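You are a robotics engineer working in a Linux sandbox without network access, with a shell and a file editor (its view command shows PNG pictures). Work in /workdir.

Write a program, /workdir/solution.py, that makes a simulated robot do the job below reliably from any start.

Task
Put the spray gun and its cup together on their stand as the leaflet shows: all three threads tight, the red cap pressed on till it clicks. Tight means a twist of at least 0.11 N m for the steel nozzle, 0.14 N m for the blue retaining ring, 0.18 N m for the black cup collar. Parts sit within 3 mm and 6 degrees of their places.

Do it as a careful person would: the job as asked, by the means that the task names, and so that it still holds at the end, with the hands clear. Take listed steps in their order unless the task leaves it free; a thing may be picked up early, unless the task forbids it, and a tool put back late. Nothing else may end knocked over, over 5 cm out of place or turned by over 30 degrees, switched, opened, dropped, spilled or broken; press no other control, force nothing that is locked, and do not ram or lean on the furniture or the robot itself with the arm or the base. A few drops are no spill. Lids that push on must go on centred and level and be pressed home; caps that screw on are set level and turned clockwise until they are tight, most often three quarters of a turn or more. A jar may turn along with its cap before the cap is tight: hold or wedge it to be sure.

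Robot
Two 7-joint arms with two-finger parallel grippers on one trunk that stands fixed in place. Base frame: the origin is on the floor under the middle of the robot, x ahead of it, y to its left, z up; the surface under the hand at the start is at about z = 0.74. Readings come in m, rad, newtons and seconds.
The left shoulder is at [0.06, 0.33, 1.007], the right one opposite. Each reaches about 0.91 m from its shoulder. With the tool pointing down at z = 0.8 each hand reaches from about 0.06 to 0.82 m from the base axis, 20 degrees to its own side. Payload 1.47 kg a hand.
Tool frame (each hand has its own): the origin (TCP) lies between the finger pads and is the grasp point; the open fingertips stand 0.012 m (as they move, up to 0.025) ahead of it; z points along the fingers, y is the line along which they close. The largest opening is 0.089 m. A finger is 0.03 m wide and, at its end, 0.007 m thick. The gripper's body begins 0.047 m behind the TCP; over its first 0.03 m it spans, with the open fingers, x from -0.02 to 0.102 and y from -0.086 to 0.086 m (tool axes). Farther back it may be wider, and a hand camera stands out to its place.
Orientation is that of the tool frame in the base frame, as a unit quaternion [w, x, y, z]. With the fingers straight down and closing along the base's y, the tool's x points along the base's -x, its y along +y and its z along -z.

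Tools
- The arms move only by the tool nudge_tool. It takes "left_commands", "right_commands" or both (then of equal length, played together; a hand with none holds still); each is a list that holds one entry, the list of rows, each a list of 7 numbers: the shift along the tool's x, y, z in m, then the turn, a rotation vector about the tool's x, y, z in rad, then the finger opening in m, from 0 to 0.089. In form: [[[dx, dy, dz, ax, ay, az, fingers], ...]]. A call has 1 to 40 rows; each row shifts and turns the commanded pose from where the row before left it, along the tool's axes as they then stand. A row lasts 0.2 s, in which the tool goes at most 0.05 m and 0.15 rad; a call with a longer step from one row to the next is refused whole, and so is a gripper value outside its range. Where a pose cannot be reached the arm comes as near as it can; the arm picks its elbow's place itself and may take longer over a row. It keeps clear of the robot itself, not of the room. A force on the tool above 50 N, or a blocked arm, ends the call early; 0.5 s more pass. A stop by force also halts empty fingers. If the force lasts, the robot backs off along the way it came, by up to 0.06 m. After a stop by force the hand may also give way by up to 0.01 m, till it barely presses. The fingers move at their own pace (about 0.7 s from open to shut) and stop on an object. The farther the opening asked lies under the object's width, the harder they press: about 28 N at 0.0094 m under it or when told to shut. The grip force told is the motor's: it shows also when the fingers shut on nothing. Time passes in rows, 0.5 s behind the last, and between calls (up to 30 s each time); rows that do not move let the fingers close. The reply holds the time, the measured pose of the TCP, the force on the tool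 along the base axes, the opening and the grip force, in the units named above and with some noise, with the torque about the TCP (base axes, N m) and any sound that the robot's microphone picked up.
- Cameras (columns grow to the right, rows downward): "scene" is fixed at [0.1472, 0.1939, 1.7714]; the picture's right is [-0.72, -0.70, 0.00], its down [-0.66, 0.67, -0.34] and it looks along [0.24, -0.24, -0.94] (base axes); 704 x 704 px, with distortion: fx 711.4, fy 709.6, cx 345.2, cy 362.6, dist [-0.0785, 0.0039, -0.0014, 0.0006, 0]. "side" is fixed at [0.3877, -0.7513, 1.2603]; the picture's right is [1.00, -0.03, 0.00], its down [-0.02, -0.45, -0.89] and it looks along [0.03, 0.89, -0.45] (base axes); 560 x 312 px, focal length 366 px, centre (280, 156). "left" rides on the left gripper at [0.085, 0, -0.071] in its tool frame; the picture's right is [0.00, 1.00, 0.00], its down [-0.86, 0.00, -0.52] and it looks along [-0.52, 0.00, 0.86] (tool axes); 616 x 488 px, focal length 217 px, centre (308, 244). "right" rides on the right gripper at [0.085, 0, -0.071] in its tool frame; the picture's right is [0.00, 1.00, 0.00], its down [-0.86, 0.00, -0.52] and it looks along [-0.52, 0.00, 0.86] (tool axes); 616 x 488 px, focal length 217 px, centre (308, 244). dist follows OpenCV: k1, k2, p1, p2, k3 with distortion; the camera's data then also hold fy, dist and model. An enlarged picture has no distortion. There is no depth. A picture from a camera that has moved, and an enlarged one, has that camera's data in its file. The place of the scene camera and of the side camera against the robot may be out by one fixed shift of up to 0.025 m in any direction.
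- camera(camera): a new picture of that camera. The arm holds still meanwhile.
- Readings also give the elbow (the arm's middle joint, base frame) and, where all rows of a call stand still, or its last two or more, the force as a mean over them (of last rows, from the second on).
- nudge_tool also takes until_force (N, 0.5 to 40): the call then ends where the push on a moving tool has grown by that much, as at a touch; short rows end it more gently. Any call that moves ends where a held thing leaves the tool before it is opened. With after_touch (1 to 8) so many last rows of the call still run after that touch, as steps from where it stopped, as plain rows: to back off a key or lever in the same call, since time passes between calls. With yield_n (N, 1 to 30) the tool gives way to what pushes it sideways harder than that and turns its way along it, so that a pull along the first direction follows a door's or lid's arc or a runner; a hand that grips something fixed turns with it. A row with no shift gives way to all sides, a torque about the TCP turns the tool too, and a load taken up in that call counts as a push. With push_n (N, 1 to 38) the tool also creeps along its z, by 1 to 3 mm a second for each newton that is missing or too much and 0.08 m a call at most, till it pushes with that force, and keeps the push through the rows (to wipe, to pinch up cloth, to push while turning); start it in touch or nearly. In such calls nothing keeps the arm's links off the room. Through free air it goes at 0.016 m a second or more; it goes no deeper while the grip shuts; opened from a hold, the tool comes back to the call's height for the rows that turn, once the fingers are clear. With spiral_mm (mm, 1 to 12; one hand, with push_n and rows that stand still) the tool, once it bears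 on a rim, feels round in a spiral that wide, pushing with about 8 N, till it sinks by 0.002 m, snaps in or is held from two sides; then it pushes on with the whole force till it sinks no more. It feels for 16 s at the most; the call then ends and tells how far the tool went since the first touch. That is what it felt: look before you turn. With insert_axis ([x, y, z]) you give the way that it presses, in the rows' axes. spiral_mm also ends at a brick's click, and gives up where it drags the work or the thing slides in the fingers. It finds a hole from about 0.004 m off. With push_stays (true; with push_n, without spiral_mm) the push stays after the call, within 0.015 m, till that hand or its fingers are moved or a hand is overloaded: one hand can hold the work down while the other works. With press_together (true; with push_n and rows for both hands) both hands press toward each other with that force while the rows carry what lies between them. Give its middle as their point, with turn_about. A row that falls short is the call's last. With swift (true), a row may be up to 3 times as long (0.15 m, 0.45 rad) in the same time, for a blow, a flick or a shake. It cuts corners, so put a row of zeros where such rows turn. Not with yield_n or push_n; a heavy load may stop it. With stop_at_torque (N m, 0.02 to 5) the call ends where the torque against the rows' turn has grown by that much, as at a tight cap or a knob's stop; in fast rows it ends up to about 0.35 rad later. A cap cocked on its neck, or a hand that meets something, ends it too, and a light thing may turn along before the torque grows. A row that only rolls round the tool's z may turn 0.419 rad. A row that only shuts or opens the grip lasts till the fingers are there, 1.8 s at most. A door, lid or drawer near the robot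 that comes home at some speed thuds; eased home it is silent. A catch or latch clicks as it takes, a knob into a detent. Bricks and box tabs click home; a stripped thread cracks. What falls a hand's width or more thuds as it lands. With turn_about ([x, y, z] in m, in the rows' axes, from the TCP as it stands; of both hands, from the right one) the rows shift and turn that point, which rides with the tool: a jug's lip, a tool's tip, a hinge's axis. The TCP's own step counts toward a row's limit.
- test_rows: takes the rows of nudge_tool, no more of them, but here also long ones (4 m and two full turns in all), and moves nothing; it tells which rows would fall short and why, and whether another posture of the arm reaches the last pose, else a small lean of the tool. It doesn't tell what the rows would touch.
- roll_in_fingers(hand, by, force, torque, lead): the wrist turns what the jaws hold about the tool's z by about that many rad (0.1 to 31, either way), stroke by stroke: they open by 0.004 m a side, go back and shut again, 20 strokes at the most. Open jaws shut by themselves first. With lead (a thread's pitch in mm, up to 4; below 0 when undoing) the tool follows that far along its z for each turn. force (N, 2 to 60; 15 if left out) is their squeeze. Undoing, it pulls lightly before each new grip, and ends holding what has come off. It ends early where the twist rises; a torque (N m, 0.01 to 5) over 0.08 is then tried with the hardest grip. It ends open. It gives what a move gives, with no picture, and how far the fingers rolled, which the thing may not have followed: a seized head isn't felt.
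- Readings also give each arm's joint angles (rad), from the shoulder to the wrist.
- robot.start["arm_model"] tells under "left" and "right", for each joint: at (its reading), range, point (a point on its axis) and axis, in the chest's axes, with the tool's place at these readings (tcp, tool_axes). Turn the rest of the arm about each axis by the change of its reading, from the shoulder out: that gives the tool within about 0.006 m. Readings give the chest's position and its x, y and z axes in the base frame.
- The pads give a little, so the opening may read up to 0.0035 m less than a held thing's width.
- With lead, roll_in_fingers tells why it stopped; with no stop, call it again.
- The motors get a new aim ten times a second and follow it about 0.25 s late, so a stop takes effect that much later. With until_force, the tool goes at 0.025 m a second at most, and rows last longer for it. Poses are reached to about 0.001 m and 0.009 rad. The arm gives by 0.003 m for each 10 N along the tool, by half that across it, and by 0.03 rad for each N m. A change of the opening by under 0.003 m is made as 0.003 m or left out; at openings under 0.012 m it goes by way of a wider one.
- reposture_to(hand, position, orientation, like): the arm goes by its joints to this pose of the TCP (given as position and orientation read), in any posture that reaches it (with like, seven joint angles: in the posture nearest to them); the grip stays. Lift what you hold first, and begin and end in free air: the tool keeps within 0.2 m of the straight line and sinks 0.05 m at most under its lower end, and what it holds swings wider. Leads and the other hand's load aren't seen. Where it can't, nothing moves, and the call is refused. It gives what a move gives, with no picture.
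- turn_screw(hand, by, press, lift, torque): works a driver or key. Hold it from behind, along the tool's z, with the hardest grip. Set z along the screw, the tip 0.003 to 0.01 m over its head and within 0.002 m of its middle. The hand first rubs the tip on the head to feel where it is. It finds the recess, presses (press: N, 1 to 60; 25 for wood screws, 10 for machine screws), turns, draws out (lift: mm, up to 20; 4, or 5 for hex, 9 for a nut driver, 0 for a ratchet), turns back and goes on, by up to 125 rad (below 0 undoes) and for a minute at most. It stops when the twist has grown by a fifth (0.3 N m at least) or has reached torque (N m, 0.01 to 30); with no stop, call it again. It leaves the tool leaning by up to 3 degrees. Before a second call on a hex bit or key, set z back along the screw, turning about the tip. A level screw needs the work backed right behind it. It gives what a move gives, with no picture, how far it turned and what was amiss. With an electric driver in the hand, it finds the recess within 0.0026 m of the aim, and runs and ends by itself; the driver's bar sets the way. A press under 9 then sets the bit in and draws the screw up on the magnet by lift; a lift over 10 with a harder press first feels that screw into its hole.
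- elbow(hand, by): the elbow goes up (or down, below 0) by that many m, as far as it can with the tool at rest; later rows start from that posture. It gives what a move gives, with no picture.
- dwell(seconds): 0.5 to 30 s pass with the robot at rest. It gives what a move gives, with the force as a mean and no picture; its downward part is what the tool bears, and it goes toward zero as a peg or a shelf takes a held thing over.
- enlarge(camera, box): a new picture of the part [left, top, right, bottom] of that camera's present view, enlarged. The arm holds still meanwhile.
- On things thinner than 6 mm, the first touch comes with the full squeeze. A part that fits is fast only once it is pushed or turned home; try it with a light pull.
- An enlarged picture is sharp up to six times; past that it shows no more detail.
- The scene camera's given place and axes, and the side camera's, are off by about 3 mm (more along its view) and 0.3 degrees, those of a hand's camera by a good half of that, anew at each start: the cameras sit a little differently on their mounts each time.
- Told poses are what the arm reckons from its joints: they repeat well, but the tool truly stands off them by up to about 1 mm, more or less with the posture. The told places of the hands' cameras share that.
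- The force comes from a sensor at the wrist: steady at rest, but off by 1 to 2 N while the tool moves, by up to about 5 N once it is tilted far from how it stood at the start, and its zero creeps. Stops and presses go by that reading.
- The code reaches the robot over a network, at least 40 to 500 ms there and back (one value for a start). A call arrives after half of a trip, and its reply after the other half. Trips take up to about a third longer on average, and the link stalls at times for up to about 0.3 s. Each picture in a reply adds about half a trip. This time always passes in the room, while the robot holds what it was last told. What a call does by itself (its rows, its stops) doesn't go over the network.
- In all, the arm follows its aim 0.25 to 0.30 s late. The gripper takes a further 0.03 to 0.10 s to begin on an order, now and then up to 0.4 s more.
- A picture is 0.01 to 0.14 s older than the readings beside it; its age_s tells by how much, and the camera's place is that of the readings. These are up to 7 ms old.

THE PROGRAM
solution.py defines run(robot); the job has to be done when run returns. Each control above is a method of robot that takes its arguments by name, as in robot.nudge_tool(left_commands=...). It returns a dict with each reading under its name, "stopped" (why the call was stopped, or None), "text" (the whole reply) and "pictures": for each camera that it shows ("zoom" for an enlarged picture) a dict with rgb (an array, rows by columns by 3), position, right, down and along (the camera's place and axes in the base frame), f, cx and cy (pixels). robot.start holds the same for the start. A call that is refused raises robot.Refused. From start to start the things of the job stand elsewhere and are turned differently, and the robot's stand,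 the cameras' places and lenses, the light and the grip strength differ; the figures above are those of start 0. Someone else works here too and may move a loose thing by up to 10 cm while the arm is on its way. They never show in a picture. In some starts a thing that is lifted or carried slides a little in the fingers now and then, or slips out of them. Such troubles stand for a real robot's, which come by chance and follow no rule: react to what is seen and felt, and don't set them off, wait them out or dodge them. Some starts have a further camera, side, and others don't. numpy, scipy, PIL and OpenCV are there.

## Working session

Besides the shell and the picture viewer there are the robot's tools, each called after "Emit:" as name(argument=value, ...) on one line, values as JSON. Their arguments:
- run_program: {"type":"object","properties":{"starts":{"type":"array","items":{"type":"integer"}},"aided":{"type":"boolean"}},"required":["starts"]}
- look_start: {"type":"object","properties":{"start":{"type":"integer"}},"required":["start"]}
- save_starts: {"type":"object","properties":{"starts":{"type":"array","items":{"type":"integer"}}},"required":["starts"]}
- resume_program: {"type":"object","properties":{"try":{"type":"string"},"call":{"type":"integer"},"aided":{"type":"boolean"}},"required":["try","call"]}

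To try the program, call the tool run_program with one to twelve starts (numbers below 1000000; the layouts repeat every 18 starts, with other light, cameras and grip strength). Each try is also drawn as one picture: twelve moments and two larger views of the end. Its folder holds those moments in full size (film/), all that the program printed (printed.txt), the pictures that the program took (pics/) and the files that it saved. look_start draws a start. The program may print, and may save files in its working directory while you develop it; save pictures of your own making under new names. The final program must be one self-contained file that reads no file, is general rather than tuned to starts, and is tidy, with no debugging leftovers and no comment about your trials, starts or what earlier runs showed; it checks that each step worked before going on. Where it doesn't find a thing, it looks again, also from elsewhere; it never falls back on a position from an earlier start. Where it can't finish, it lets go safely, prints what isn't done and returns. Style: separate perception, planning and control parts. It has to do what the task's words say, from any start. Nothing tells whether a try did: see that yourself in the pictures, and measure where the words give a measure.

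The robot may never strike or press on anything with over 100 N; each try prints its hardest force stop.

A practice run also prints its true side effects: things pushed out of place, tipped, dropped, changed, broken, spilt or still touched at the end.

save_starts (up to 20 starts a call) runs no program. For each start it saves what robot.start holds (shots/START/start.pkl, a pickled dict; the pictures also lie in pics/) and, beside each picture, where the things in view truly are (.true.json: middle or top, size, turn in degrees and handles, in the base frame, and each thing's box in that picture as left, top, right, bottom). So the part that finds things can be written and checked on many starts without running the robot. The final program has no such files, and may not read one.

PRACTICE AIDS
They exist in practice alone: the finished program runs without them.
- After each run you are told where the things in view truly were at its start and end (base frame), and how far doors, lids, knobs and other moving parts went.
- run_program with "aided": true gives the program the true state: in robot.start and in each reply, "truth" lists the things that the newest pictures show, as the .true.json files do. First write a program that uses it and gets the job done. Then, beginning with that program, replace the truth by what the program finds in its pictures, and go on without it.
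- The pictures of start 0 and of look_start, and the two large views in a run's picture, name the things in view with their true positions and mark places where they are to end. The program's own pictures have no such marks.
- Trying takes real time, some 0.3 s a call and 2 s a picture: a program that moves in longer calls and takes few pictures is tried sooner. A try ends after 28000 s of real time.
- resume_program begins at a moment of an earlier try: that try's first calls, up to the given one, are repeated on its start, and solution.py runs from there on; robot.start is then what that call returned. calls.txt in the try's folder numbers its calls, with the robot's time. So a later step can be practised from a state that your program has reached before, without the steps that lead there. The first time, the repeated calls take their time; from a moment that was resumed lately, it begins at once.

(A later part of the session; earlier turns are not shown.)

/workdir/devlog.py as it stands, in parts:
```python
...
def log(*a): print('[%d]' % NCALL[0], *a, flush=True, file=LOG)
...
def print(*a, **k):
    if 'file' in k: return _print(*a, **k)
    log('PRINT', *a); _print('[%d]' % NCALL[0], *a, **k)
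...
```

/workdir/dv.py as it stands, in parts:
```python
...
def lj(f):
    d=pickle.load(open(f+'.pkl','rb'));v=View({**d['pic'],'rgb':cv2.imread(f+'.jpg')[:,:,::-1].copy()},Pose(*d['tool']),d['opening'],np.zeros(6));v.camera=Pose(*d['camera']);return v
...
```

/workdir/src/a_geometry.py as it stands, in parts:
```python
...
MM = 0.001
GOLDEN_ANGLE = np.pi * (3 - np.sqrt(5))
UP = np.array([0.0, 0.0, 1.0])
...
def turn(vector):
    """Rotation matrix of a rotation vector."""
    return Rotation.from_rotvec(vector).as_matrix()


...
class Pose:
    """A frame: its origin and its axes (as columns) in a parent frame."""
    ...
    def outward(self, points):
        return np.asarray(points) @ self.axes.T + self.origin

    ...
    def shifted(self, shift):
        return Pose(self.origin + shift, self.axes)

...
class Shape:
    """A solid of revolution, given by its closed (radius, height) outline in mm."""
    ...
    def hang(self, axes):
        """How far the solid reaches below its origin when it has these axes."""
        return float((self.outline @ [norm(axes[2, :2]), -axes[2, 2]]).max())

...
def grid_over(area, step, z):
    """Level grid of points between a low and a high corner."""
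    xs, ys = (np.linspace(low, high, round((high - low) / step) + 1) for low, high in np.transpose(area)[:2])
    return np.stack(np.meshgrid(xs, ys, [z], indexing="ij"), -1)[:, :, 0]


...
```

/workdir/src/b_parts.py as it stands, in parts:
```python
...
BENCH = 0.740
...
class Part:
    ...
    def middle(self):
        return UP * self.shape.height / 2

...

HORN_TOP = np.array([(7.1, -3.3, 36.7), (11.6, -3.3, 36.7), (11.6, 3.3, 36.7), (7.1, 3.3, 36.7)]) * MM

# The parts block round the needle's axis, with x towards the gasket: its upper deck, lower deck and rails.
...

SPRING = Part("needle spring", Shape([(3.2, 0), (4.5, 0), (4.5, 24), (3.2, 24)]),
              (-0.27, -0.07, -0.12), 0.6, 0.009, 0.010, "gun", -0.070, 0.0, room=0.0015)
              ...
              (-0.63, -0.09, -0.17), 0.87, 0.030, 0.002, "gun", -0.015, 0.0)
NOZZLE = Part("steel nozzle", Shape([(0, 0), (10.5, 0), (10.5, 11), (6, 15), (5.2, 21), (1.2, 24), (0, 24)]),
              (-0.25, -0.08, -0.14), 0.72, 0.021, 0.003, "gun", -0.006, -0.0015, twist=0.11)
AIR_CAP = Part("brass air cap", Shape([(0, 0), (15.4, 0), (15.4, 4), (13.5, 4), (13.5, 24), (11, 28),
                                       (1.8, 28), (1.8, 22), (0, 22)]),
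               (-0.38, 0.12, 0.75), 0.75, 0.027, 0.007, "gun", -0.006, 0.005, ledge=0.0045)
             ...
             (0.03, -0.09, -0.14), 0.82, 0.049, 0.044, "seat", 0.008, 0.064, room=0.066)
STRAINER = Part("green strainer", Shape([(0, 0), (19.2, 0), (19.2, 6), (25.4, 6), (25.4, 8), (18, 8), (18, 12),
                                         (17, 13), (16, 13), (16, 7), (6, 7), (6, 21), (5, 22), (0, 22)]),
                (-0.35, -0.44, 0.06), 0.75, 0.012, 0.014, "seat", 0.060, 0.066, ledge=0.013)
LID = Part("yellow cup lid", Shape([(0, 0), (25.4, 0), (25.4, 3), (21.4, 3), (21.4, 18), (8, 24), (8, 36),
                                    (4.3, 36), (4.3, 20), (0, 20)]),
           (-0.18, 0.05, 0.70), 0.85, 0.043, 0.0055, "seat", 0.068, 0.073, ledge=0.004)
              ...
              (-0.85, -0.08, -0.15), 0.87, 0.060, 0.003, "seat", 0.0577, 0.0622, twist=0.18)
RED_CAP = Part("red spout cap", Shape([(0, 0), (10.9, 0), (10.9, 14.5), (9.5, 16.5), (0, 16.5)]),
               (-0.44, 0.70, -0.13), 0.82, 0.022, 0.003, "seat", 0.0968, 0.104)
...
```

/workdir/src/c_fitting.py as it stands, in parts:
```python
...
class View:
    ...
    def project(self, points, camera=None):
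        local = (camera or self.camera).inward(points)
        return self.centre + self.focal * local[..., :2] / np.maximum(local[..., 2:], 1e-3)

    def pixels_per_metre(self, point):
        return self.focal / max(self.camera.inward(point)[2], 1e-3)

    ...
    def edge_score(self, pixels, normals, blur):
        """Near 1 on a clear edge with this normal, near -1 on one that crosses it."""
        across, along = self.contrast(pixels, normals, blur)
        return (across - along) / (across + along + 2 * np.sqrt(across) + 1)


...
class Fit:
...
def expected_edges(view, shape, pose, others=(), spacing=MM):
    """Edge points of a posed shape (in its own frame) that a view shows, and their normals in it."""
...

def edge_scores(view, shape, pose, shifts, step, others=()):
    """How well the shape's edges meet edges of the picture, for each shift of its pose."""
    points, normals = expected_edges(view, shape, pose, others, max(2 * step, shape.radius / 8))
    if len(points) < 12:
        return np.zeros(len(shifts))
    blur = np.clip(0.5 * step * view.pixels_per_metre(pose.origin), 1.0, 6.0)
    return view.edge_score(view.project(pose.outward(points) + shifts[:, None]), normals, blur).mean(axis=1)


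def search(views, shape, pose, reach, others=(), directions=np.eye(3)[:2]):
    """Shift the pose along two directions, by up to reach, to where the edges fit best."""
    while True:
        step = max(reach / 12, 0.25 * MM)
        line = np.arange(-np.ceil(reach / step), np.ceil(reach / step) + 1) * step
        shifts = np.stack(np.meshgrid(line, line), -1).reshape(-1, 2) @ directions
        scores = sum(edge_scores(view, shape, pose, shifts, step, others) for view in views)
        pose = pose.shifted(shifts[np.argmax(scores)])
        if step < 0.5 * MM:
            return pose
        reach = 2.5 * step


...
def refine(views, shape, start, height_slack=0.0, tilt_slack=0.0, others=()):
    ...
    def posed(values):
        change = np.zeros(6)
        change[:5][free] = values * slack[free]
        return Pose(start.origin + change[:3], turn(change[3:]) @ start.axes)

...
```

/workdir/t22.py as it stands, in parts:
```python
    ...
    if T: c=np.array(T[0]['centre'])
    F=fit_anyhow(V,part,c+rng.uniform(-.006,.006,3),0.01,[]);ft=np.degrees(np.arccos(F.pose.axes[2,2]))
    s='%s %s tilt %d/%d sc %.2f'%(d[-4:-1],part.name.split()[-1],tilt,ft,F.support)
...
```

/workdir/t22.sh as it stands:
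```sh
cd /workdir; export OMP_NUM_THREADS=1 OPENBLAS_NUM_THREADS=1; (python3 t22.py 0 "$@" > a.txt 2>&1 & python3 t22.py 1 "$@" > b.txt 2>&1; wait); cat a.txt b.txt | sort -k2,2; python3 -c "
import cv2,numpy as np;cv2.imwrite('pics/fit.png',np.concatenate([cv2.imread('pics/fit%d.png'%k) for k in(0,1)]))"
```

View /workdir/pics/fit.png

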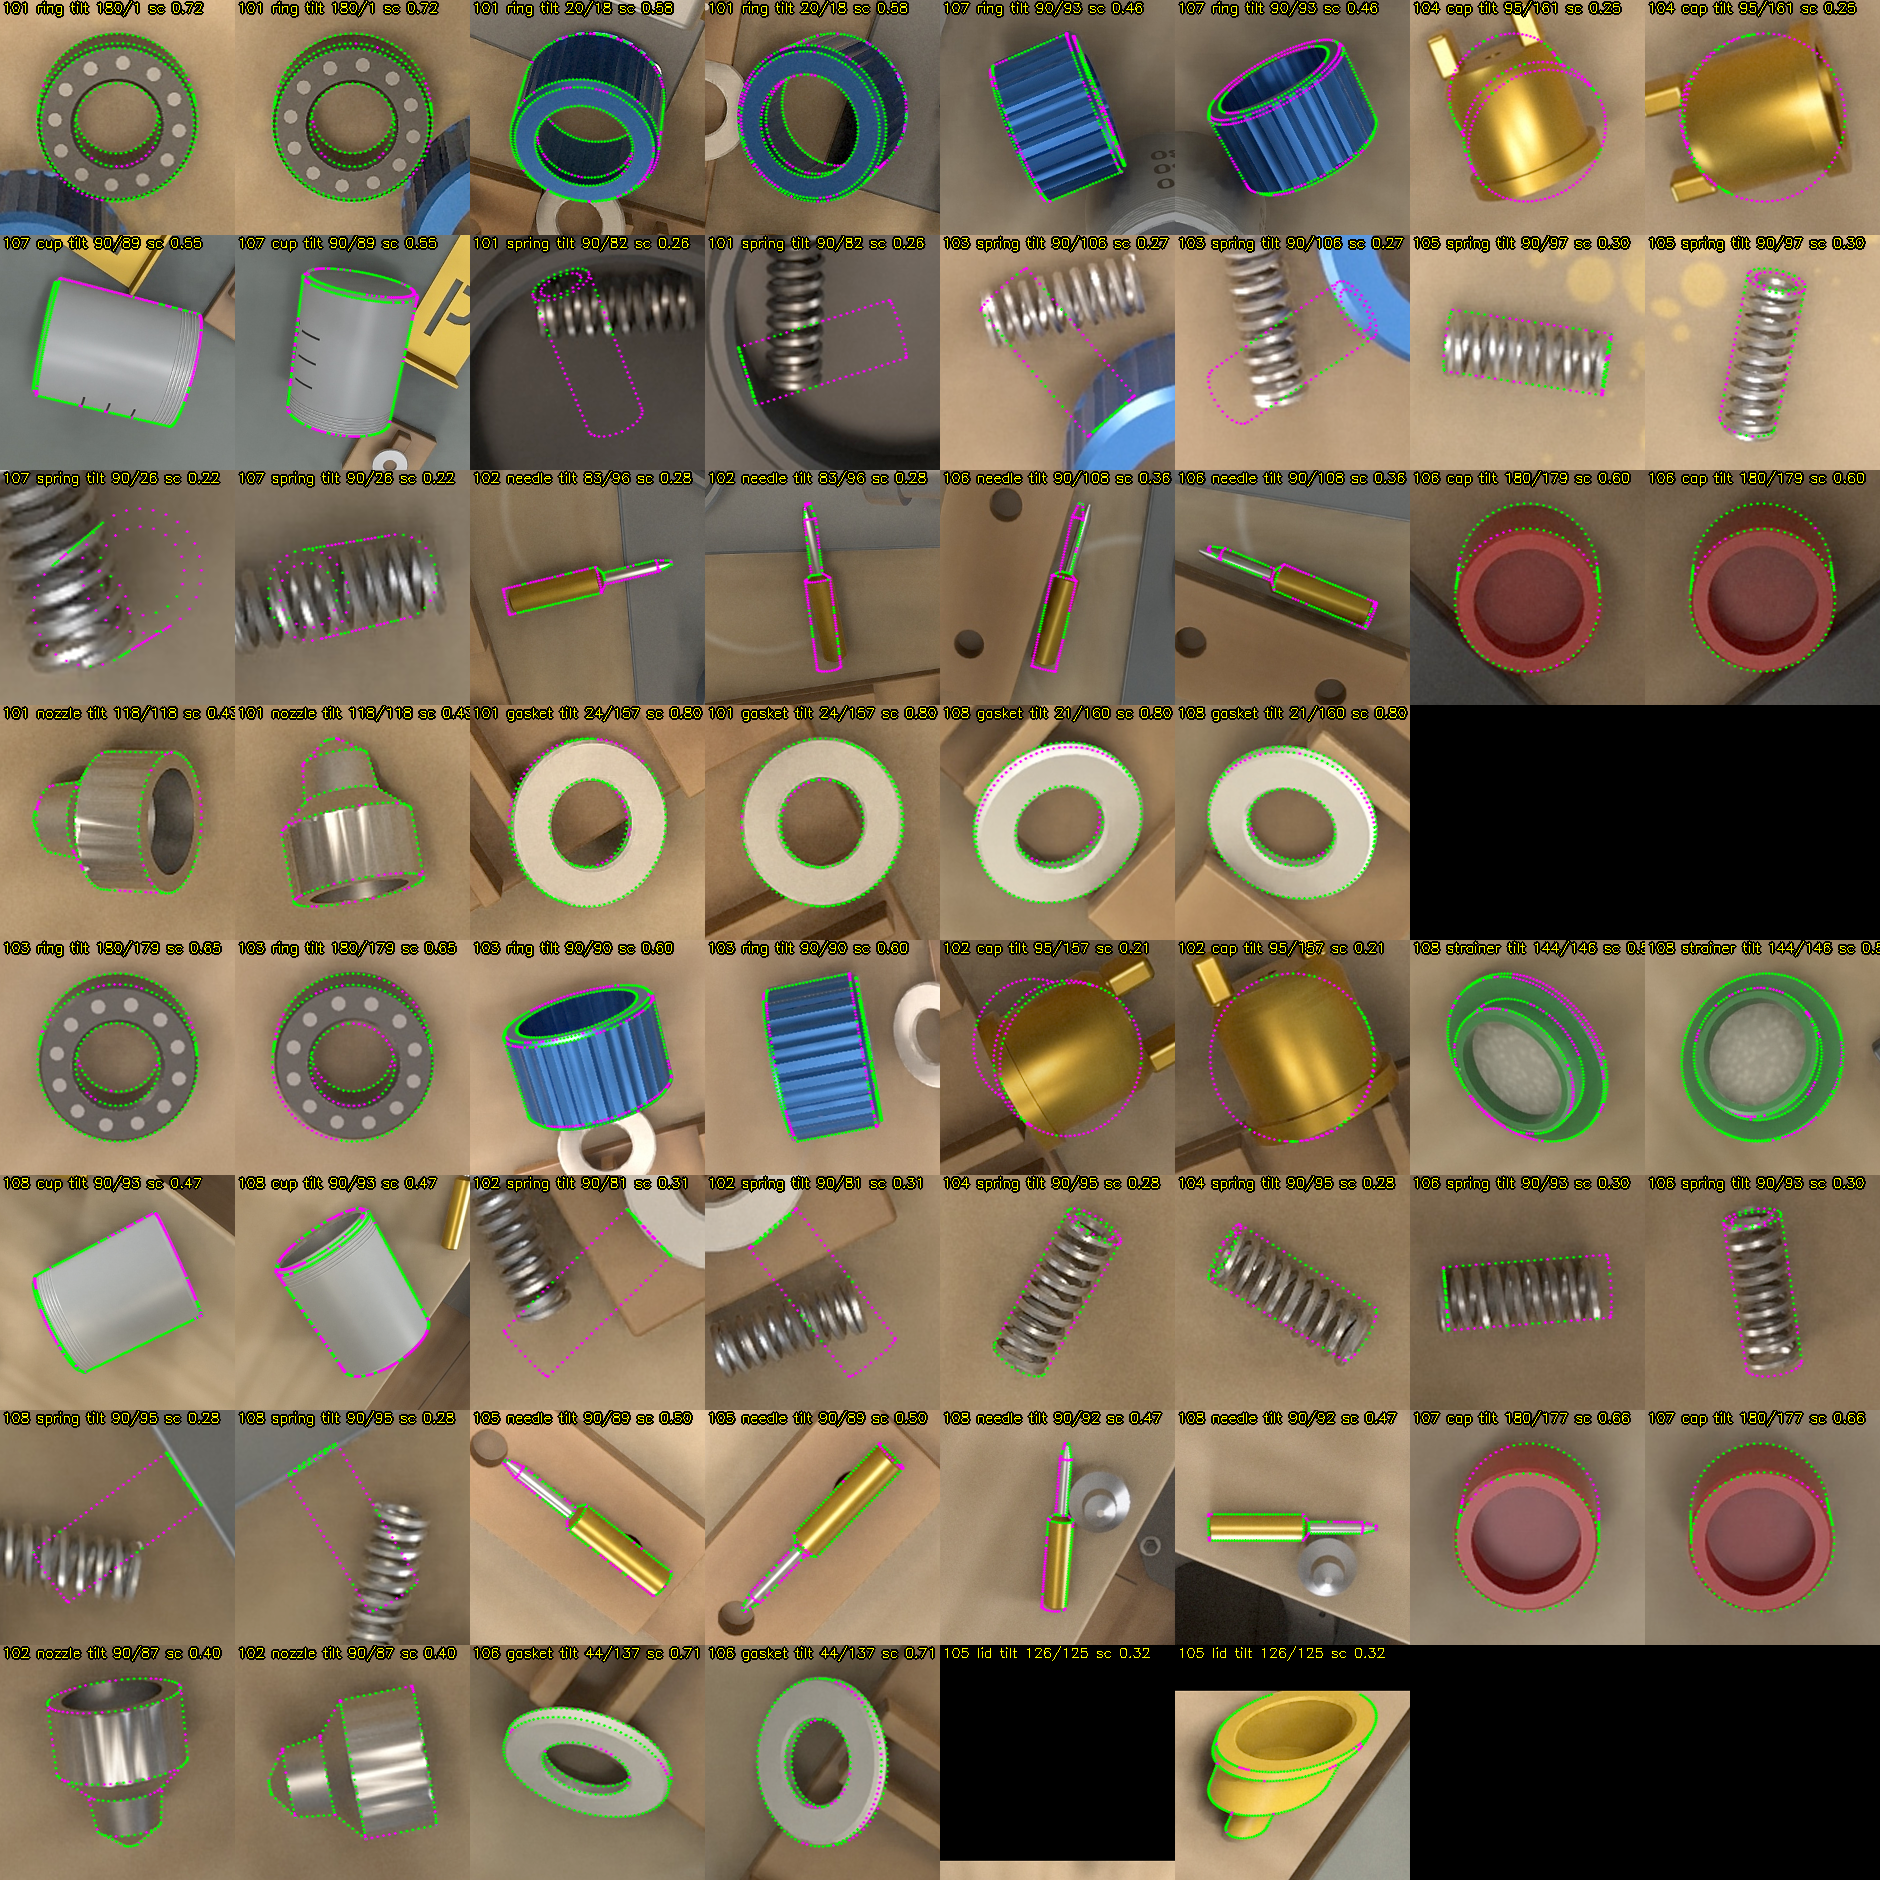

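```bash
cd /workdir && python3 - <<'E'
import glob,re,collections
D=collections.defaultdict(list)
for f in sorted(glob.glob('runs/026_*/log.txt')):
    for l in open(f):
        m=re.search(r"DROP (.*?) from \[(.*?)\] -> (.*)",l)
        if m:
            z=float(m[2].split(',')[2]);t=re.search(r"'tilt', (\d+).*'foot', ([\d.]+), 'went (\d+)",m[3])
            D[m[1]].append('z%d:%s'%(z-740,('t%s f%d w%s'%(t[1],1000*float(t[2])-740,t[3]) if t else None)))
for k,v in D.items(): print(k,'|',' ; '.join(v))
E
grep -h NATURAL runs/026_*/log.txt | cut -c1-150
```

```text
needle spring | z192:t90 f6 w91 ; z192:t90 f-2 w63 ; z128:t90 f-2 w73 ; z66:t90 f0 w7 ; z56:t90 f-1 w16 ; z193:t90 f-1 w16 ; z191:t90 f0 w54 ; z191:t90 f-1 w21
paint needle | z192:t0 f15 w2 ; z192:t83 f0 w41 ; z57:t0 f6 w1 ; z191:t0 f15 w1 ; z137:t90 f14 w17 ; z191:t90 f0 w39 ; z63:t0 f6 w1 ; z117:t90 f-1 w88
white gasket | z192:t24 f6 w1 ; z64:t0 f0 w0 ; z145:t0 f16 w0 ; z191:t44 f-3 w6 ; z191:t21 f6 w7
black baffle ring | z191:t180 f0 w112 ; z60:t0 f0 w1 ; z111:t180 f0 w33 ; z191:t0 f0 w2 ; z191:t0 f0 w5 ; z53:t0 f0 w3 ; z80:t0 f0 w2 ; z192:t0 f0 w0
steel nozzle | z133:t118 f-9 w27 ; z191:t90 f-2 w52 ; z132:t0 f0 w7 ; z191:t0 f0 w78 ; z192:t0 f0 w0 ; z97:t0 f0 w0 ; z191:t0 f0 w177
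brass air cap | z190:t0 f0 w0 ; z191:t95 f-6 w46 ; z69:t0 f0 w1 ; z191:t95 f-4 w103 ; z98:t0 f0 w1 ; z123:t0 f0 w0 ; z111:t0 f0 w0 ; z149:t0 f0 w1
blue retaining ring | z192:t20 f-3 w7 ; z191:t0 f0 w0 ; z193:t90 f0 w93 ; z192:None ; z192:t0 f0 w0 ; z192:t90 f-4 w163 ; z193:t0 f0 w1
grey outer cup | z139:t0 f0 w0 ; z192:t0 f0 w0 ; z106:t0 f0 w1 ; z58:t0 f0 w1 ; z53:t0 f0 w1 ; z192:t90 f-8 w483 ; z125:t90 f-10 w95
white cup liner | z126:t0 f0 w0 ; z191:t0 f0 w0 ; z65:t0 f0 w0 ; z133:t0 f0 w0 ; z192:t0 f0 w0 ; z52:t0 f0 w3 ; z65:t0 f0 w1
green strainer | z191:t0 f0 w14 ; z121:t0 f0 w0 ; z115:t0 f0 w0 ; z192:t0 f0 w3 ; z114:t0 f0 w28 ; z193:t0 f0 w8 ; z191:t144 f-12 w11
yellow cup lid | z104:t0 f0 w1 ; z139:t0 f0 w0 ; z190:t0 f0 w0 ; z91:t0 f0 w0 ; z190:t126 f-19 w305 ; z190:t0 f15 w1 ; z191:t0 f0 w0 ; z101:t0 f0 w10
red spout cap | z193:t180 f-600 w406 ; z131:t0 f0 w9 ; z92:t0 f0 w5 ; z137:t0 f0 w8 ; z57:t0 f0 w82 ; z88:t180 f0 w62 ; z150:t180 f0 w15 ; z93:t0 f0 w3
black cup collar | z191:t0 f0 w15 ; z122:t0 f0 w0 ; z106:t0 f0 w1 ; z192:t0 f0 w16 ; z97:t0 f0 w6 ; z119:t0 f0 w1 ; z95:t0 f0 w2
[276] PRINT NATURAL black cup collar the black cup collar is not where it was
[91] PRINT NATURAL white gasket there is no room for the fingers at the white gasket
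[192] PRINT NATURAL grey outer cup Part(name='grey outer cup', shape=<<run_path>.Shape object at 0x7fe158f72250>, colour=(-0.42, -0.12, -0.17), clarit
[204] PRINT NATURAL white cup liner Part(name='white cup liner', shape=<<run_path>.Shape object at 0x7fe158f918b0>, colour=(0.03, -0.09, -0.14), clari
[88] PRINT NATURAL white gasket there is no room for the fingers at the white gasket
[171] PRINT NATURAL blue retaining ring the blue retaining ring is not where it was
[81] PRINT NATURAL white gasket there is no room for the fingers at the white gasket
[215] PRINT NATURAL green strainer the green strainer is not where it was
[128] PRINT NATURAL steel nozzle there is no room for the fingers at the steel nozzle
```

```bash
cd /workdir && cat t19.py
python3 t19.py 027_start109 027_start113 027_start115 027_start120 027_start122 027_start123 2>&1 | cut -c1-250
```

```text
from t18 import *
import dv
for run in sys.argv[1:]:
    O,B,T,firsts=setup(run);T={**truth(int(run.split('start')[1])%18),**T}
    printed = [sheet * [1, 1, 0] + UP * BENCH for sheet in find_sheets(O, B.stand, B.bodies())]
    bodies=B.bodies()[1:]+printed;out=[]
    for part in sorted(LEAFLET_ORDER, key=lambda part: -np.hypot(*part.colour[1:]) * part.shape.radius):
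        covered = {view: view.outlines(bodies, 0) for view in O};f=tf(T[part.name])
        F=sightings(O,part,B.stand,covered)
        good=[x for x in F if norm(x.pose.origin-f)<0.009];bad=[x for x in F if norm(x.pose.origin-f)>=0.009]
        g=max(good,key=lambda x:x.support,default=None)
        out.append('%s %d/%d'%(part.name.split()[-1][:4],100*(g.support if g else 0),100*max([x.support for x in bad],default=0)))
        bodies.append((g.pose if g else Pose(f)).outward(part.shape.rims()))
    print(run[9:],' '.join(out),flush=True)
109 ring 102/0 lid 96/0 cap 93/0 stra 100/0 cap 101/0 cup 110/0 coll 93/0 line 113/0 gask 103/0 need 89/0 ring 104/0 nozz 106/0 spri 109/56
113 ring 101/0 lid 95/0 cap 101/0 stra 101/0 cap 98/0 cup 101/0 coll 86/0 line 100/0 gask 100/0 need 87/0 ring 84/0 nozz 90/0 spri 74/0
115 ring 101/0 lid 103/0 cap 91/0 stra 103/0 cap 89/0 cup 106/0 coll 99/0 line 99/0 gask 103/0 need 90/0 ring 96/0 nozz 83/0 spri 75/0
120 ring 80/0 lid 102/0 cap 103/0 stra 104/0 cap 112/0 cup 111/0 coll 95/0 line 103/0 gask 102/0 need 81/0 ring 101/0 nozz 100/0 spri 108/0
122 ring 97/0 lid 78/0 cap 95/0 stra 79/0 cap 104/0 cup 106/0 coll 88/0 line 104/0 gask 99/0 need 81/0 ring 94/0 nozz 93/0 spri 77/64
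123 ring 104/0 lid 103/0 cap 101/0 stra 92/0 cap 104/0 cup 107/0 coll 90/0 line 112/0 gask 103/0 need 79/0 ring 84/0 nozz 95/0 spri 98/68
```

```bash
cd /workdir && cp -r src src_ctx5 && python3 - <<'E'
import re
s=open('src/b_parts.py').read()
s=s.replace('''Shape([(0, 0), (10.5, 0), (10.5, 11), (6, 15), (5.2, 21), (1.2, 24), (0, 24)]),''','''Shape([(7.7, 0), (10.5, 0), (10.5, 11), (6, 15), (5.2, 21), (1.2, 24), (0, 24), (0, 8), (7.7, 8)]),''')
s=s.replace('''Shape([(0, 0), (15.4, 0), (15.4, 4), (13.5, 4), (13.5, 24), (11, 28),
                                       (1.8, 28), (1.8, 22), (0, 22)]),''','''Shape([(11.2, 0), (15.4, 0), (15.4, 4), (13.5, 4), (13.5, 24), (11, 28),
                                       (1.8, 28), (1.8, 22), (11.2, 22)]),''')
s=s.replace('''Shape([(0, 0), (19.2, 0), (19.2, 6), (25.4, 6), (25.4, 8), (18, 8), (18, 12),
                                         (17, 13), (16, 13), (16, 7), (6, 7), (6, 21), (5, 22), (0, 22)]),''','''Shape([(16.5, 0), (19.2, 0), (19.2, 6), (25.4, 6), (25.4, 8), (18, 8), (18, 12),
                                         (17, 13), (16, 13), (16, 7), (6, 7), (6, 21), (5, 22), (0, 22), (0, 6), (16.5, 6)]),''')
s=s.replace('''Shape([(0, 0), (25.4, 0), (25.4, 3), (21.4, 3), (21.4, 18), (8, 24), (8, 36),
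                                    (4.3, 36), (4.3, 20), (0, 20)]),''','''Shape([(18.5, 0), (25.4, 0), (25.4, 3), (21.4, 3), (21.4, 18), (8, 24), (8, 36),
                                    (4.3, 36), (4.3, 22), (18.5, 16)]),''')
s=s.replace('''Shape([(0, 0), (10.9, 0), (10.9, 14.5), (9.5, 16.5), (0, 16.5)]),''','''Shape([(8.5, 0), (10.9, 0), (10.9, 14.5), (9.5, 16.5), (0, 16.5), (0, 13), (8.5, 13)]),''')
s=s.replace('''Shape([(3.2, 0), (4.5, 0), (4.5, 24), (3.2, 24)]),''','''Shape([(3.2, 0)] + [(4.4, z) for z in np.linspace(0, 24, 17)] + [(3.2, 24)]),''')
open('src/b_parts.py','w').write(s)
E
cat > src/d_tipped.py <<'E'


# =============================================================================
# Perception: parts that have fallen
# =============================================================================

def attitudes(count):
    """Frames whose z axes are spread evenly over all directions."""
    tilts = np.arccos(np.linspace(1, -1, count))
    return [turn(UP * index * GOLDEN_ANGLE) @ turn([0, tilt, 0]) for index, tilt in enumerate(tilts)]


def fit_anyhow(views, part, point, reach, others):
    """The pose of a part that lies near a point in any attitude, from close views."""
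    def best_shifted(middle, axes, shifts, step):
        pose = Pose(middle - axes @ part.middle, axes)
        scores = np.mean([edge_scores(view, part.shape, pose, shifts, step, others) for view in views], axis=0)
        sunk = BENCH - (pose.origin[2] + shifts[:, 2] - part.shape.hang(axes))
        scores -= 0.03 * np.maximum(sunk - step, 0) / MM
        return Fit(pose.shifted(shifts[np.argmax(scores)]), scores.max())

    def polished(fit, step):
        cube = np.stack(np.meshgrid(*[(-1, 0, 1)] * 3), -1).reshape(-1, 3)
        turns = [turn(way * step / part.size) for way in cube[cube[:, 2] == 0]]
        for _ in range(3):
            fit = max((best_shifted(fit.pose.outward(part.middle), fit.pose.axes @ more, cube * step, step)
                       for more in turns), key=lambda fit: fit.support)
        return fit

    step, fits = min(part.size / 6, part.shape.radius / 2), []
    level = grid_over(np.array([[-reach, -reach], [reach, reach]]), step, 0).reshape(-1, 3)
    shifts = np.concatenate([level + UP * rise for rise in np.arange(0, 0.017, step)])
    for axes in attitudes(300):
        resting = np.append(point[:2], BENCH + part.shape.hang(axes) + axes[2] @ part.middle)
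        fits.append(best_shifted(resting, axes, shifts, step))
    for count in (24, 8, 4):
        fits.sort(key=lambda fit: -fit.support)
        unlike = [fit for index, fit in enumerate(fits)
                  if all(fit.pose.axes[:, 2] @ better.pose.axes[:, 2] < 0.97 for better in fits[:index])]
        step = max(step / 2, 0.5 * MM)
        fits = [polished(fit, step) for fit in unlike[:count]]
    return max(fits, key=lambda fit: fit.support)
E
time bash t22.sh; python3 t19.py 027_start109 027_start113 027_start115 027_start120 027_start122 027_start123 2>&1 | cut -c1-250
```

```text
102 cap tilt 95/103 sc 0.26 err [-5.4 -0.6  0.8] low -0.6 sup 0.42 19s
104 cap tilt 95/109 sc 0.24 err [3.9 2.2 8.5] low 6.4 sup 0.28 21s
106 cap tilt 180/177 sc 0.58 err [-0.1 -0.2  0.8] low 0.2 sup 0.77 19s
107 cap tilt 180/177 sc 0.66 err [-0.1 -0.2  0.8] low 0.2 sup 0.81 9s
107 cup tilt 90/93 sc 0.45 err [-0.8 -1.4  2.9] low 1.3 sup 0.46 26s
108 cup tilt 90/93 sc 0.47 err [-0.8 -0.6  2.3] low 0.4 sup 0.52 24s
101 gasket tilt 24/157 sc 0.80 err [-1.1 -0.3 -0.1] low 7.0 sup 0.87 8s
106 gasket tilt 44/137 sc 0.71 err [0.8 0.9 1.9] low 1.8 sup 0.84 7s
108 gasket tilt 21/160 sc 0.80 err [-0.7  0.6 -0.5] low 6.4 sup 0.84 7s
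105 lid tilt 126/125 sc 0.32 err [-0.2  0.6 -0.5] low -0.8 sup 0.83 28s
102 needle tilt 83/84 sc 0.40 err [-0.4 -0.  -1. ] low -0.3 sup 0.55 22s
105 needle tilt 90/90 sc 0.45 err [0.2 0.  1.7] low 17.1 sup 0.52 25s
106 needle tilt 90/94 sc 0.43 err [ 0.6 -0.2 -0.9] low -0.7 sup 0.60 25s
108 needle tilt 90/96 sc 0.41 err [-0.   0.3 -0.2] low -0.0 sup 0.43 24s
101 nozzle tilt 118/117 sc 0.45 err [-0.2  0.3  0.1] low 0.2 sup 0.69 15s
102 nozzle tilt 90/89 sc 0.44 err [ 0.8  0.3 -0.1] low 0.3 sup 0.66 16s
101 ring tilt 180/1 sc 0.72 err [-0.2 -0.9  1.8] low 1.7 sup 0.90 10s
101 ring tilt 20/18 sc 0.58 err [-0.8 -0.7  1.5] low 1.8 sup 0.73 19s
103 ring tilt 180/179 sc 0.65 err [-1.4 -1.1  1.8] low 1.1 sup 0.77 11s
103 ring tilt 90/90 sc 0.60 err [-0.3 -1.2 -0.4] low 0.4 sup 0.72 27s
107 ring tilt 90/93 sc 0.46 err [ 1.3 -0.3  1.7] low 0.9 sup 0.55 28s
101 spring tilt 90/160 sc 0.20 err [-2.2  8.8  4. ] low 4.3 sup 0.29 33s
102 spring tilt 90/80 sc 0.18 err [-0.1 16.5  0.9] low -0.4 sup 0.26 31s
103 spring tilt 90/20 sc 0.16 err [ 7.6 12.3 21. ] low 13.2 sup 0.25 34s
104 spring tilt 90/80 sc 0.27 err [-1.3 -1.   1.5] low 0.1 sup 0.48 35s
105 spring tilt 90/158 sc 0.17 err [-6.2 -1.7  7.3] low -0.5 sup 0.37 35s
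106 spring tilt 90/164 sc 0.17 err [ 0.5 -5.2  8.3] low 0.5 sup 0.38 37s
107 spring tilt 90/161 sc 0.16 err [-0.9  2.5 11.4] low 3.6 sup 0.36 32s
108 spring tilt 90/21 sc 0.18 err [-6.9 -1.4 21. ] low 13.2 sup 0.24 46s
108 strainer tilt 144/146 sc 0.57 err [-0.9  0.5 -0.9] low -0.8 sup 0.62 19s
109 ring 102/0 lid 98/0 cap 99/0 stra 99/0 cap 102/0 cup 110/0 coll 93/0 line 113/0 gask 103/0 need 89/0 ring 104/0 nozz 105/0 spri 80/74
113 ring 101/0 lid 94/0 cap 102/0 stra 92/0 cap 98/0 cup 101/0 coll 86/0 line 100/0 gask 100/0 need 87/0 ring 84/0 nozz 89/0 spri 65/60
115 ring 101/0 lid 104/0 cap 93/0 stra 101/0 cap 89/0 cup 106/0 coll 99/0 line 99/0 gask 103/0 need 90/0 ring 96/0 nozz 71/0 spri 92/62
120 ring 80/0 lid 103/0 cap 105/0 stra 104/0 cap 114/0 cup 111/0 coll 95/0 line 103/0 gask 102/0 need 81/0 ring 101/0 nozz 100/0 spri 92/71
122 ring 97/0 lid 78/0 cap 96/0 stra 82/0 cap 105/0 cup 106/0 coll 88/0 line 104/0 gask 99/0 need 81/0 ring 94/0 nozz 87/0 spri 81/62
123 ring 104/0 lid 101/0 cap 104/0 stra 90/0 cap 105/0 cup 107/0 coll 90/0 line 112/0 gask 103/0 need 79/0 ring 84/0 nozz 94/0 spri 73/56
real	6m9.545s
user	8m19.059s
sys	0m2.054s
```

```bash
cd /workdir && python3 - <<'E'
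s=open('src/b_parts.py').read()
s=s.replace('''Shape([(3.2, 0)] + [(4.4, z) for z in np.linspace(0, 24, 17)] + [(3.2, 24)]),''','''Shape([(3.2, 0), (4.5, 0), (4.5, 24), (3.2, 24)]),''')
s=s.replace('''
HORN_TOP =''','''COILS = Shape([(3.2, 0)] + [(4.2, z) for z in np.linspace(0, 24, 17)] + [(3.2, 24)])

HORN_TOP =''')
open('src/b_parts.py','w').write(s)
s=open('src/d_tipped.py').read()
s=s.replace('''        scores = np.mean([edge_scores(view, part.shape, pose, shifts, step, others) for view in views], axis=0)
''','''        shape, grain = (COILS, 0.6 * MM) if part is SPRING else (part.shape, step)
        scores = np.mean([edge_scores(view, shape, pose, shifts, grain, others) for view in views], axis=0)
''')
open('src/d_tipped.py','w').write(s)
E
time bash t22.sh spring "air cap"
```

```text
102 cap tilt 95/71 sc 0.17 err [ 2.5  7.2 18.4] low 13.4 sup 0.30 29s
104 cap tilt 95/94 sc 0.42 err [ 4.1 -1.5  1. ] low 0.4 sup 0.61 32s
101 spring tilt 90/163 sc 0.24 err [0.3 3.2 0.3] low 0.5 sup 0.43 38s
102 spring tilt 90/168 sc 0.23 err [-0.8  0.4  7.7] low 0.1 sup 0.30 37s
103 spring tilt 90/97 sc 0.32 err [-0.9  0.   0.5] low -0.6 sup 0.35 36s
104 spring tilt 90/92 sc 0.30 err [-1.  -1.7  0.2] low 0.0 sup 0.36 37s
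105 spring tilt 90/77 sc 0.23 err [0.7 1.  2.5] low 0.5 sup 0.31 34s
106 spring tilt 90/91 sc 0.35 err [ 0.2 -0.1  0.3] low 0.5 sup 0.30 36s
107 spring tilt 90/100 sc 0.27 err [-2.3 -0.6  2.2] low 0.5 sup 0.23 35s
108 spring tilt 90/96 sc 0.32 err [-0.2  1.1  2.8] low 2.0 sup 0.33 33s
real	2m59.781s
user	4m15.454s
sys	0m1.283s
```

View /workdir/pics/fit.png

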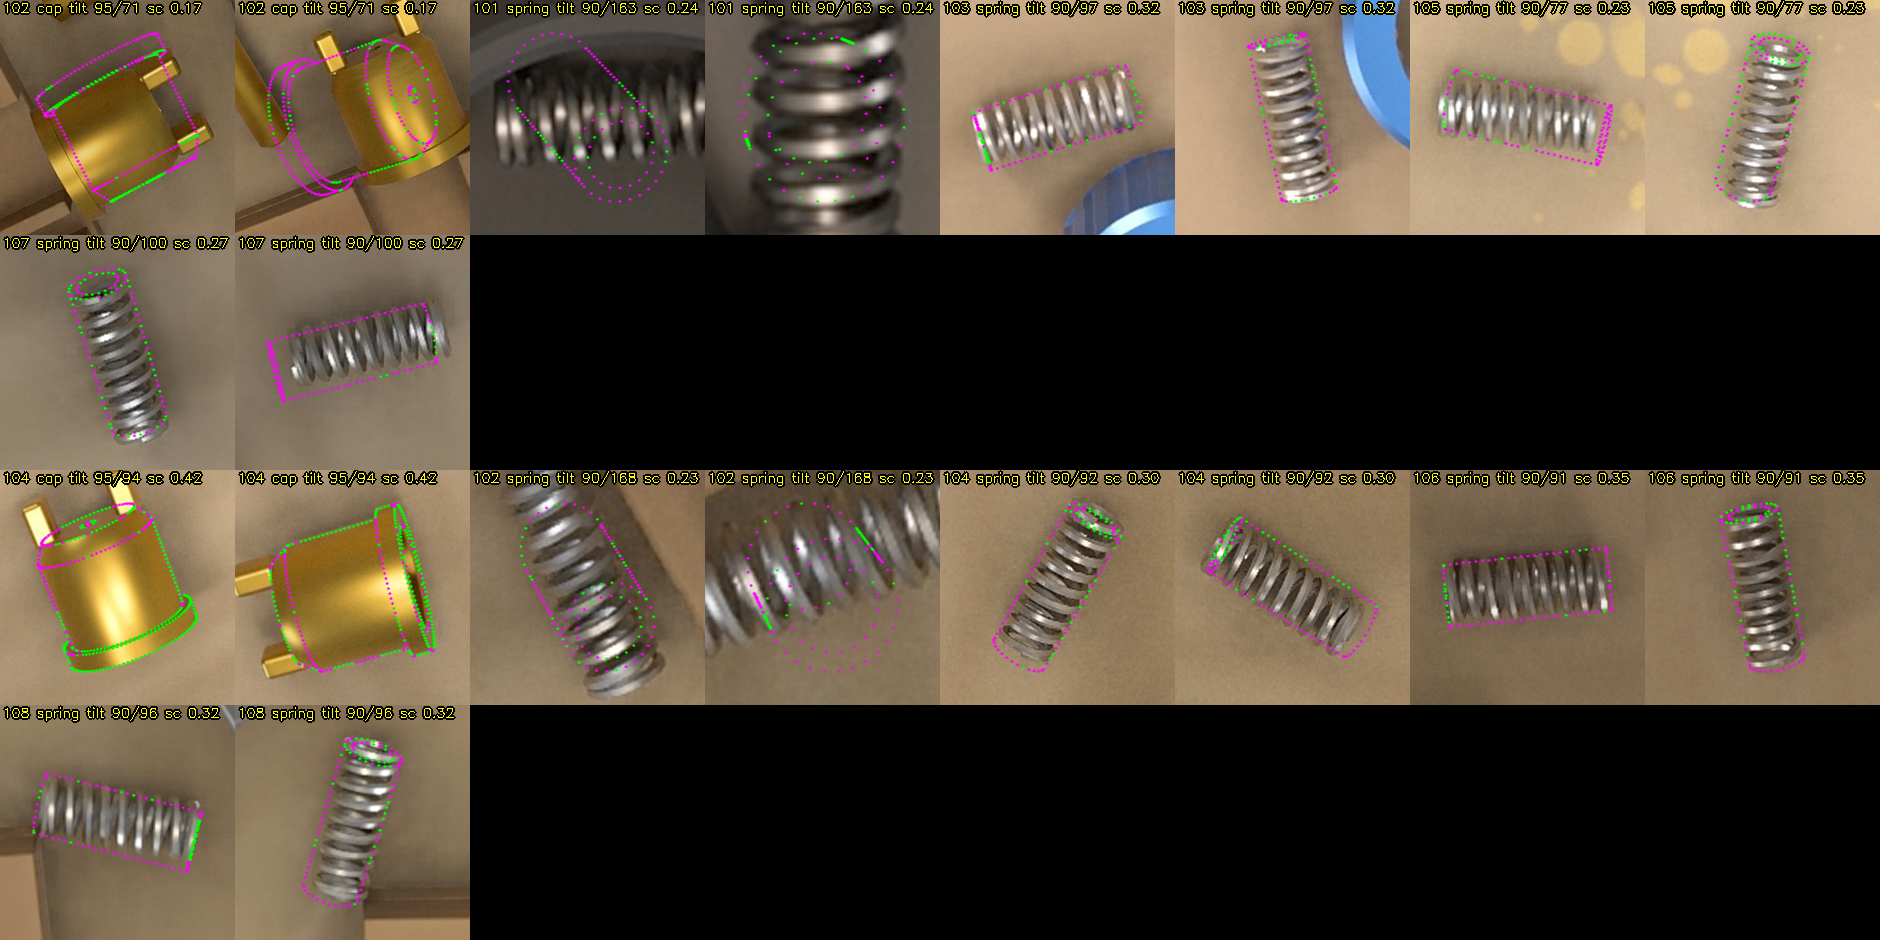

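```bash
cd /workdir && python3 - <<'E'
s=open('src/c_fitting.py').read()
old=s[s.index('def edge_scores('):s.index('def search(')]
new='''def edge_scores(view, shape, pose, shifts, step, others=(), pool=np.mean):
    """How well the shape's edges meet edges of the picture, for each shift of its pose."""
    points, normals = expected_edges(view, shape, pose, others, max(2 * step, shape.radius / 8))
    if len(points) < 12:
        return np.zeros(len(shifts))
    blur = np.clip(0.5 * step * view.pixels_per_metre(pose.origin), 1.0, 6.0)
    return pool(view.edge_score(view.project(pose.outward(points) + shifts[:, None]), normals, blur), axis=1)


'''
s=s.replace(old,new)
s=s.replace("turn(change[3:]) @ start.axes)","start.axes @ turn(change[3:]))")
open('src/c_fitting.py','w').write(s)
E
cat > src/d_tipped.py <<'E'


# =============================================================================
# Perception: parts that have fallen
# =============================================================================

LEVELS = BENCH + np.array([0, 0.008, 0.016])


def attitudes(count):
    """Frames whose z axes are spread evenly over all directions."""
    tilts = np.arccos(np.linspace(1, -1, count))
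    return [turn(UP * index * GOLDEN_ANGLE) @ turn([0, tilt, 0]) for index, tilt in enumerate(tilts)]


def fit_anyhow(views, part, point, reach, others):
    """The pose of a part that lies near a point in any attitude, from close views.

    It is the pose that explains the most edges, with a liking for those that rest low and on a known level.
    """
    shape = COILS if part is SPRING else part.shape
    edge_length = np.pi * shape.outline[:, 0].sum() + 2 * shape.height

    def best_shifted(middle, axes, shifts, step):
        pose, grain = Pose(middle - axes @ part.middle, axes), 0.6 * MM if part is SPRING else step
        matched = np.mean([edge_scores(view, shape, pose, shifts, grain, others, np.sum) for view in views], axis=0)
        lowest = pose.origin[2] - shape.hang(axes)
        gaps = np.abs(lowest + shifts[:, 2:] - LEVELS).min(axis=1)
        scores = (matched * max(2 * grain, shape.radius / 8) / edge_length
                  - 0.1 * (middle[2] - lowest) / part.size - 10 * np.maximum(gaps - step, 0))
        return Fit(pose.shifted(shifts[np.argmax(scores)]), scores.max())

    def polished(fit, step):
        cube = np.stack(np.meshgrid(*[(-1, 0, 1)] * 3), -1).reshape(-1, 3)
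        turns = [turn(way * step / part.size) for way in cube[cube[:, 2] == 0]]
        for _ in range(3):
            fit = max((best_shifted(fit.pose.outward(part.middle), fit.pose.axes @ more, cube * step, step)
                       for more in turns), key=lambda fit: fit.support)
        return fit

    step, fits = min(part.size / 6, 0.6 * shape.radius), []
    shifts = np.concatenate([grid_over(np.array([[-reach, -reach], [reach, reach]]), step, z).reshape(-1, 3) for z in LEVELS])
    for axes in attitudes(300):
        fits.append(best_shifted(np.append(point[:2], shape.hang(axes) + axes[2] @ part.middle), axes, shifts, step))
    for count in (24, 8, 4):
        fits.sort(key=lambda fit: -fit.support)
        unlike = [fit for index, fit in enumerate(fits)
                  if all(fit.pose.axes[:, 2] @ better.pose.axes[:, 2] < 0.97 for better in fits[:index])]
        step = max(step / 2, 0.5 * MM)
        fits = [polished(fit, step) for fit in unlike[:count]]
    return max(fits, key=lambda fit: fit.support)
E
sed -i 's/F=fit_anyhow(V,part,c+rng.uniform(-.006,.006,3),0.01,\[\])/F=fit_anyhow(V,part,c+rng.uniform(-.01,.01,3),0.016,[])/' t22.py; time bash t22.sh
```

```text
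102 cap tilt 95/96 sc 0.05 err [-7.8 -3.   1.3] low 0.7 sup 0.29 11s
104 cap tilt 95/93 sc 0.03 err [  1.5 -11.1   0.9] low 0.1 sup 0.17 9s
106 cap tilt 180/82 sc 0.07 err [-13.3 -14.9   4.3] low 0.5 sup 0.20 7s
107 cap tilt 180/77 sc 0.07 err [ -7.1 -18.3   5.2] low 0.7 sup 0.15 10s
107 cup tilt 90/86 sc 0.34 err [ 1.  -1.4  3.7] low 2.0 sup 0.45 18s
108 cup tilt 90/91 sc 0.35 err [-1.6  0.3  0.8] low 0.4 sup 0.48 20s
101 gasket tilt 24/11 sc 0.11 err [-22.  -16.6 -10.6] low -0.3 sup 0.21 2s
106 gasket tilt 44/9 sc 0.17 err [-20.1 -15.8  -7.9] low -0.0 sup 0.18 2s
108 gasket tilt 21/0 sc 0.04 err [-16.  -16.1 -11.9] low 0.5 sup 0.12 1s
105 lid tilt 126/124 sc 0.17 err [-4.1  4.8  7.3] low 6.7 sup 0.58 19s
102 needle tilt 83/86 sc 0.06 err [-11.4  -9.9  -1.7] low -0.1 sup 0.18 11s
105 needle tilt 90/90 sc 0.17 err [ -3.5 -10.9 -16. ] low -0.5 sup 0.28 8s
106 needle tilt 90/89 sc 0.49 err [0.6 0.4 0.2] low 0.5 sup 0.58 13s
108 needle tilt 90/90 sc 0.53 err [-0.2 -0.2 -0.4] low 0.1 sup 0.57 11s
101 nozzle tilt 118/120 sc -0.00 err [-13.   -2.2  -0.7] low -0.8 sup 0.19 8s
102 nozzle tilt 90/118 sc -0.00 err [-15.5  -6.7  -2.9] low -0.8 sup 0.12 9s
101 ring tilt 180/75 sc 0.19 err [-16.5 -17.3  11.7] low 0.2 sup 0.34 9s
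101 ring tilt 20/177 sc 0.06 err [-36.  -18.   -5.2] low 0.1 sup 0.18 15s
103 ring tilt 180/74 sc 0.06 err [ -8.7 -17.5  11.6] low 0.1 sup 0.16 7s
103 ring tilt 90/83 sc 0.13 err [-27.2   0.1  -0.2] low -0.5 sup 0.23 12s
107 ring tilt 90/105 sc 0.07 err [-12.8  -5.7   2.8] low 0.4 sup 0.30 12s
101 spring tilt 90/80 sc 0.04 err [-25.7 -12.5  -6.3] low 0.3 sup 0.26 14s
102 spring tilt 90/89 sc 0.01 err [-20.4  -5.   -0.7] low -0.3 sup 0.14 12s
103 spring tilt 90/89 sc -0.00 err [-16.3 -19.1  -0.6] low -0.3 sup 0.11 12s
104 spring tilt 90/83 sc -0.00 err [-15.2 -17.    0.4] low -0.5 sup 0.18 13s
105 spring tilt 90/90 sc 0.02 err [-21.4 -11.5  -1.1] low -0.8 sup 0.26 16s
106 spring tilt 90/89 sc -0.03 err [-22.4 -12.1  -0.7] low -0.3 sup 0.05 12s
107 spring tilt 90/90 sc -0.00 err [-16.4 -22.1  -0.9] low -0.5 sup 0.06 18s
108 spring tilt 90/94 sc 0.07 err [-12.1 -16.8  -0.2] low -0.6 sup 0.25 14s
108 strainer tilt 144/146 sc 0.38 err [-1.   0.1 -0.6] low -0.5 sup 0.64 19s
real	3m10.513s
user	5m0.570s
sys	0m1.091s
```

```bash
cd /workdir && sed -i 's/reshape(-1, 3) for z in LEVELS\])/reshape(-1, 3) for z in LEVELS - BENCH])/; s/np.append(point\[:2\], shape.hang(axes)/np.append(point[:2], BENCH + shape.hang(axes)/' src/d_tipped.py; time bash t22.sh
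```

```text
102 cap tilt 95/95 sc 0.09 err [-2.3 -1.1 16.9] low 16.5 sup 0.28 17s
104 cap tilt 95/97 sc 0.19 err [3.  0.5 7.2] low 6.5 sup 0.33 15s
106 cap tilt 180/180 sc 0.60 err [-0.1 -0.1  0.8] low 0.6 sup 0.84 9s
107 cap tilt 180/177 sc 0.68 err [-0.1 -0.6  0.2] low -0.4 sup 0.85 9s
107 cup tilt 90/85 sc 0.35 err [ 0.5 -0.6  1.9] low -0.3 sup 0.43 21s
108 cup tilt 90/88 sc 0.35 err [-1.6  0.3  1.4] low 1.1 sup 0.47 17s
101 gasket tilt 24/17 sc 1.13 err [-1.  -0.4 -0.4] low 8.5 sup 0.79 9s
106 gasket tilt 44/136 sc 0.95 err [0.8 0.8 1.5] low 1.4 sup 0.90 8s
108 gasket tilt 21/161 sc 1.09 err [-1.1  0.5 -0. ] low 7.1 sup 0.74 10s
105 lid tilt 126/126 sc 0.17 err [ -7.3 -13.9  -0.4] low -0.6 sup 0.52 26s
102 needle tilt 83/82 sc 0.48 err [-0.2  0.4  0.3] low -0.2 sup 0.63 16s
105 needle tilt 90/90 sc 0.56 err [-0.4 -0.3 -0.6] low 14.9 sup 0.57 13s
106 needle tilt 90/88 sc 0.50 err [0.6 0.4 1. ] low 0.6 sup 0.67 15s
108 needle tilt 90/91 sc 0.53 err [-0.2 -0.2 -0.1] low 0.3 sup 0.57 20s
101 nozzle tilt 118/117 sc 0.47 err [-0.3  0.5  0.1] low 0.2 sup 0.65 16s
102 nozzle tilt 90/90 sc 0.45 err [ 0.4  0.3 -1.1] low -0.6 sup 0.73 12s
101 ring tilt 180/2 sc 1.04 err [ 0.1 -0.6  1.9] low 1.4 sup 0.89 10s
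101 ring tilt 20/19 sc 0.49 err [-0.6 -1.2  1. ] low 1.1 sup 0.66 19s
103 ring tilt 180/2 sc 0.96 err [-1.2 -1.3  1. ] low 0.6 sup 0.85 12s
103 ring tilt 90/90 sc 0.45 err [-0.1 -1.2 -0.6] low 0.1 sup 0.71 18s
107 ring tilt 90/90 sc 0.37 err [ 1.1 -0.4  1.2] low 0.8 sup 0.58 18s
101 spring tilt 90/78 sc 0.16 err [-0.7  3.  -5.9] low 0.2 sup 0.26 29s
102 spring tilt 90/92 sc 0.19 err [ 0.4 -0.7  0.7] low 0.7 sup 0.41 31s
103 spring tilt 90/87 sc 0.26 err [-0.8 -0.5 -1. ] low -0.9 sup 0.33 30s
104 spring tilt 90/90 sc 0.24 err [-0.8 -0.5 -0.1] low 0.2 sup 0.45 27s
105 spring tilt 90/93 sc 0.19 err [-1.1 -0.3 -0.6] low -0.8 sup 0.40 29s
106 spring tilt 90/91 sc 0.27 err [-0.   0.2  0.5] low 0.7 sup 0.30 30s
107 spring tilt 90/90 sc 0.23 err [-0.3 -0.8 -0.8] low -0.4 sup 0.28 24s
108 spring tilt 90/88 sc 0.25 err [-0.4  0.3 -1. ] low -0.8 sup 0.36 33s
108 strainer tilt 144/147 sc 0.38 err [-0.5  0.6 -0.6] low -0.5 sup 0.54 22s
real	5m5.671s
user	7m56.248s
sys	0m1.849s
```

```bash
cd /workdir && python3 - <<'E'
from dv import *
import re
L=open('runs/026_start104/log.txt').read();m=re.search(r"DROP brass air cap.*\n.*look (v\d+)\n(?:.*\n)??.*look (v\d+)",L)
L2=open('runs/026_start102/log.txt').read();m2=re.search(r"DROP brass air cap.*\n.*look (v\d+)\n(?:.*\n)??.*look (v\d+)",L2)
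ims=[]
for d,mm_ in(('104',m),('102',m2)):
  for k in(1,2):
    v=lj(f'runs/026_start{d}/'+mm_[k]);ims.append(v.rgb[:,:,::-1])
    print(v.pixels_per_metre(np.array([t for t in pickle.load(open(f'runs/026_start{d}/'+mm_[k]+'.pkl','rb'))['truth'] if 'air' in t['name']][0]['centre'])))
row=[]
for im in ims:
    g=cv2.GaussianBlur(np.log(im.astype('f4')+25),(0,0),4.5);e=np.sqrt((cv2.Sobel(g,5,1,0)**2+cv2.Sobel(g,5,0,1)**2).sum(2));row.append(cv2.cvtColor(np.clip(e*600,0,255).astype('u1'),8))
cv2.imwrite('pics/a.png',cv2.resize(np.concatenate([np.concatenate(ims,1),np.concatenate(row,1)]),None,fx=.65,fy=.65))
E
```

```text
4521.7440005434355
4508.582973673821
4534.585618982717
4544.070558983317
```

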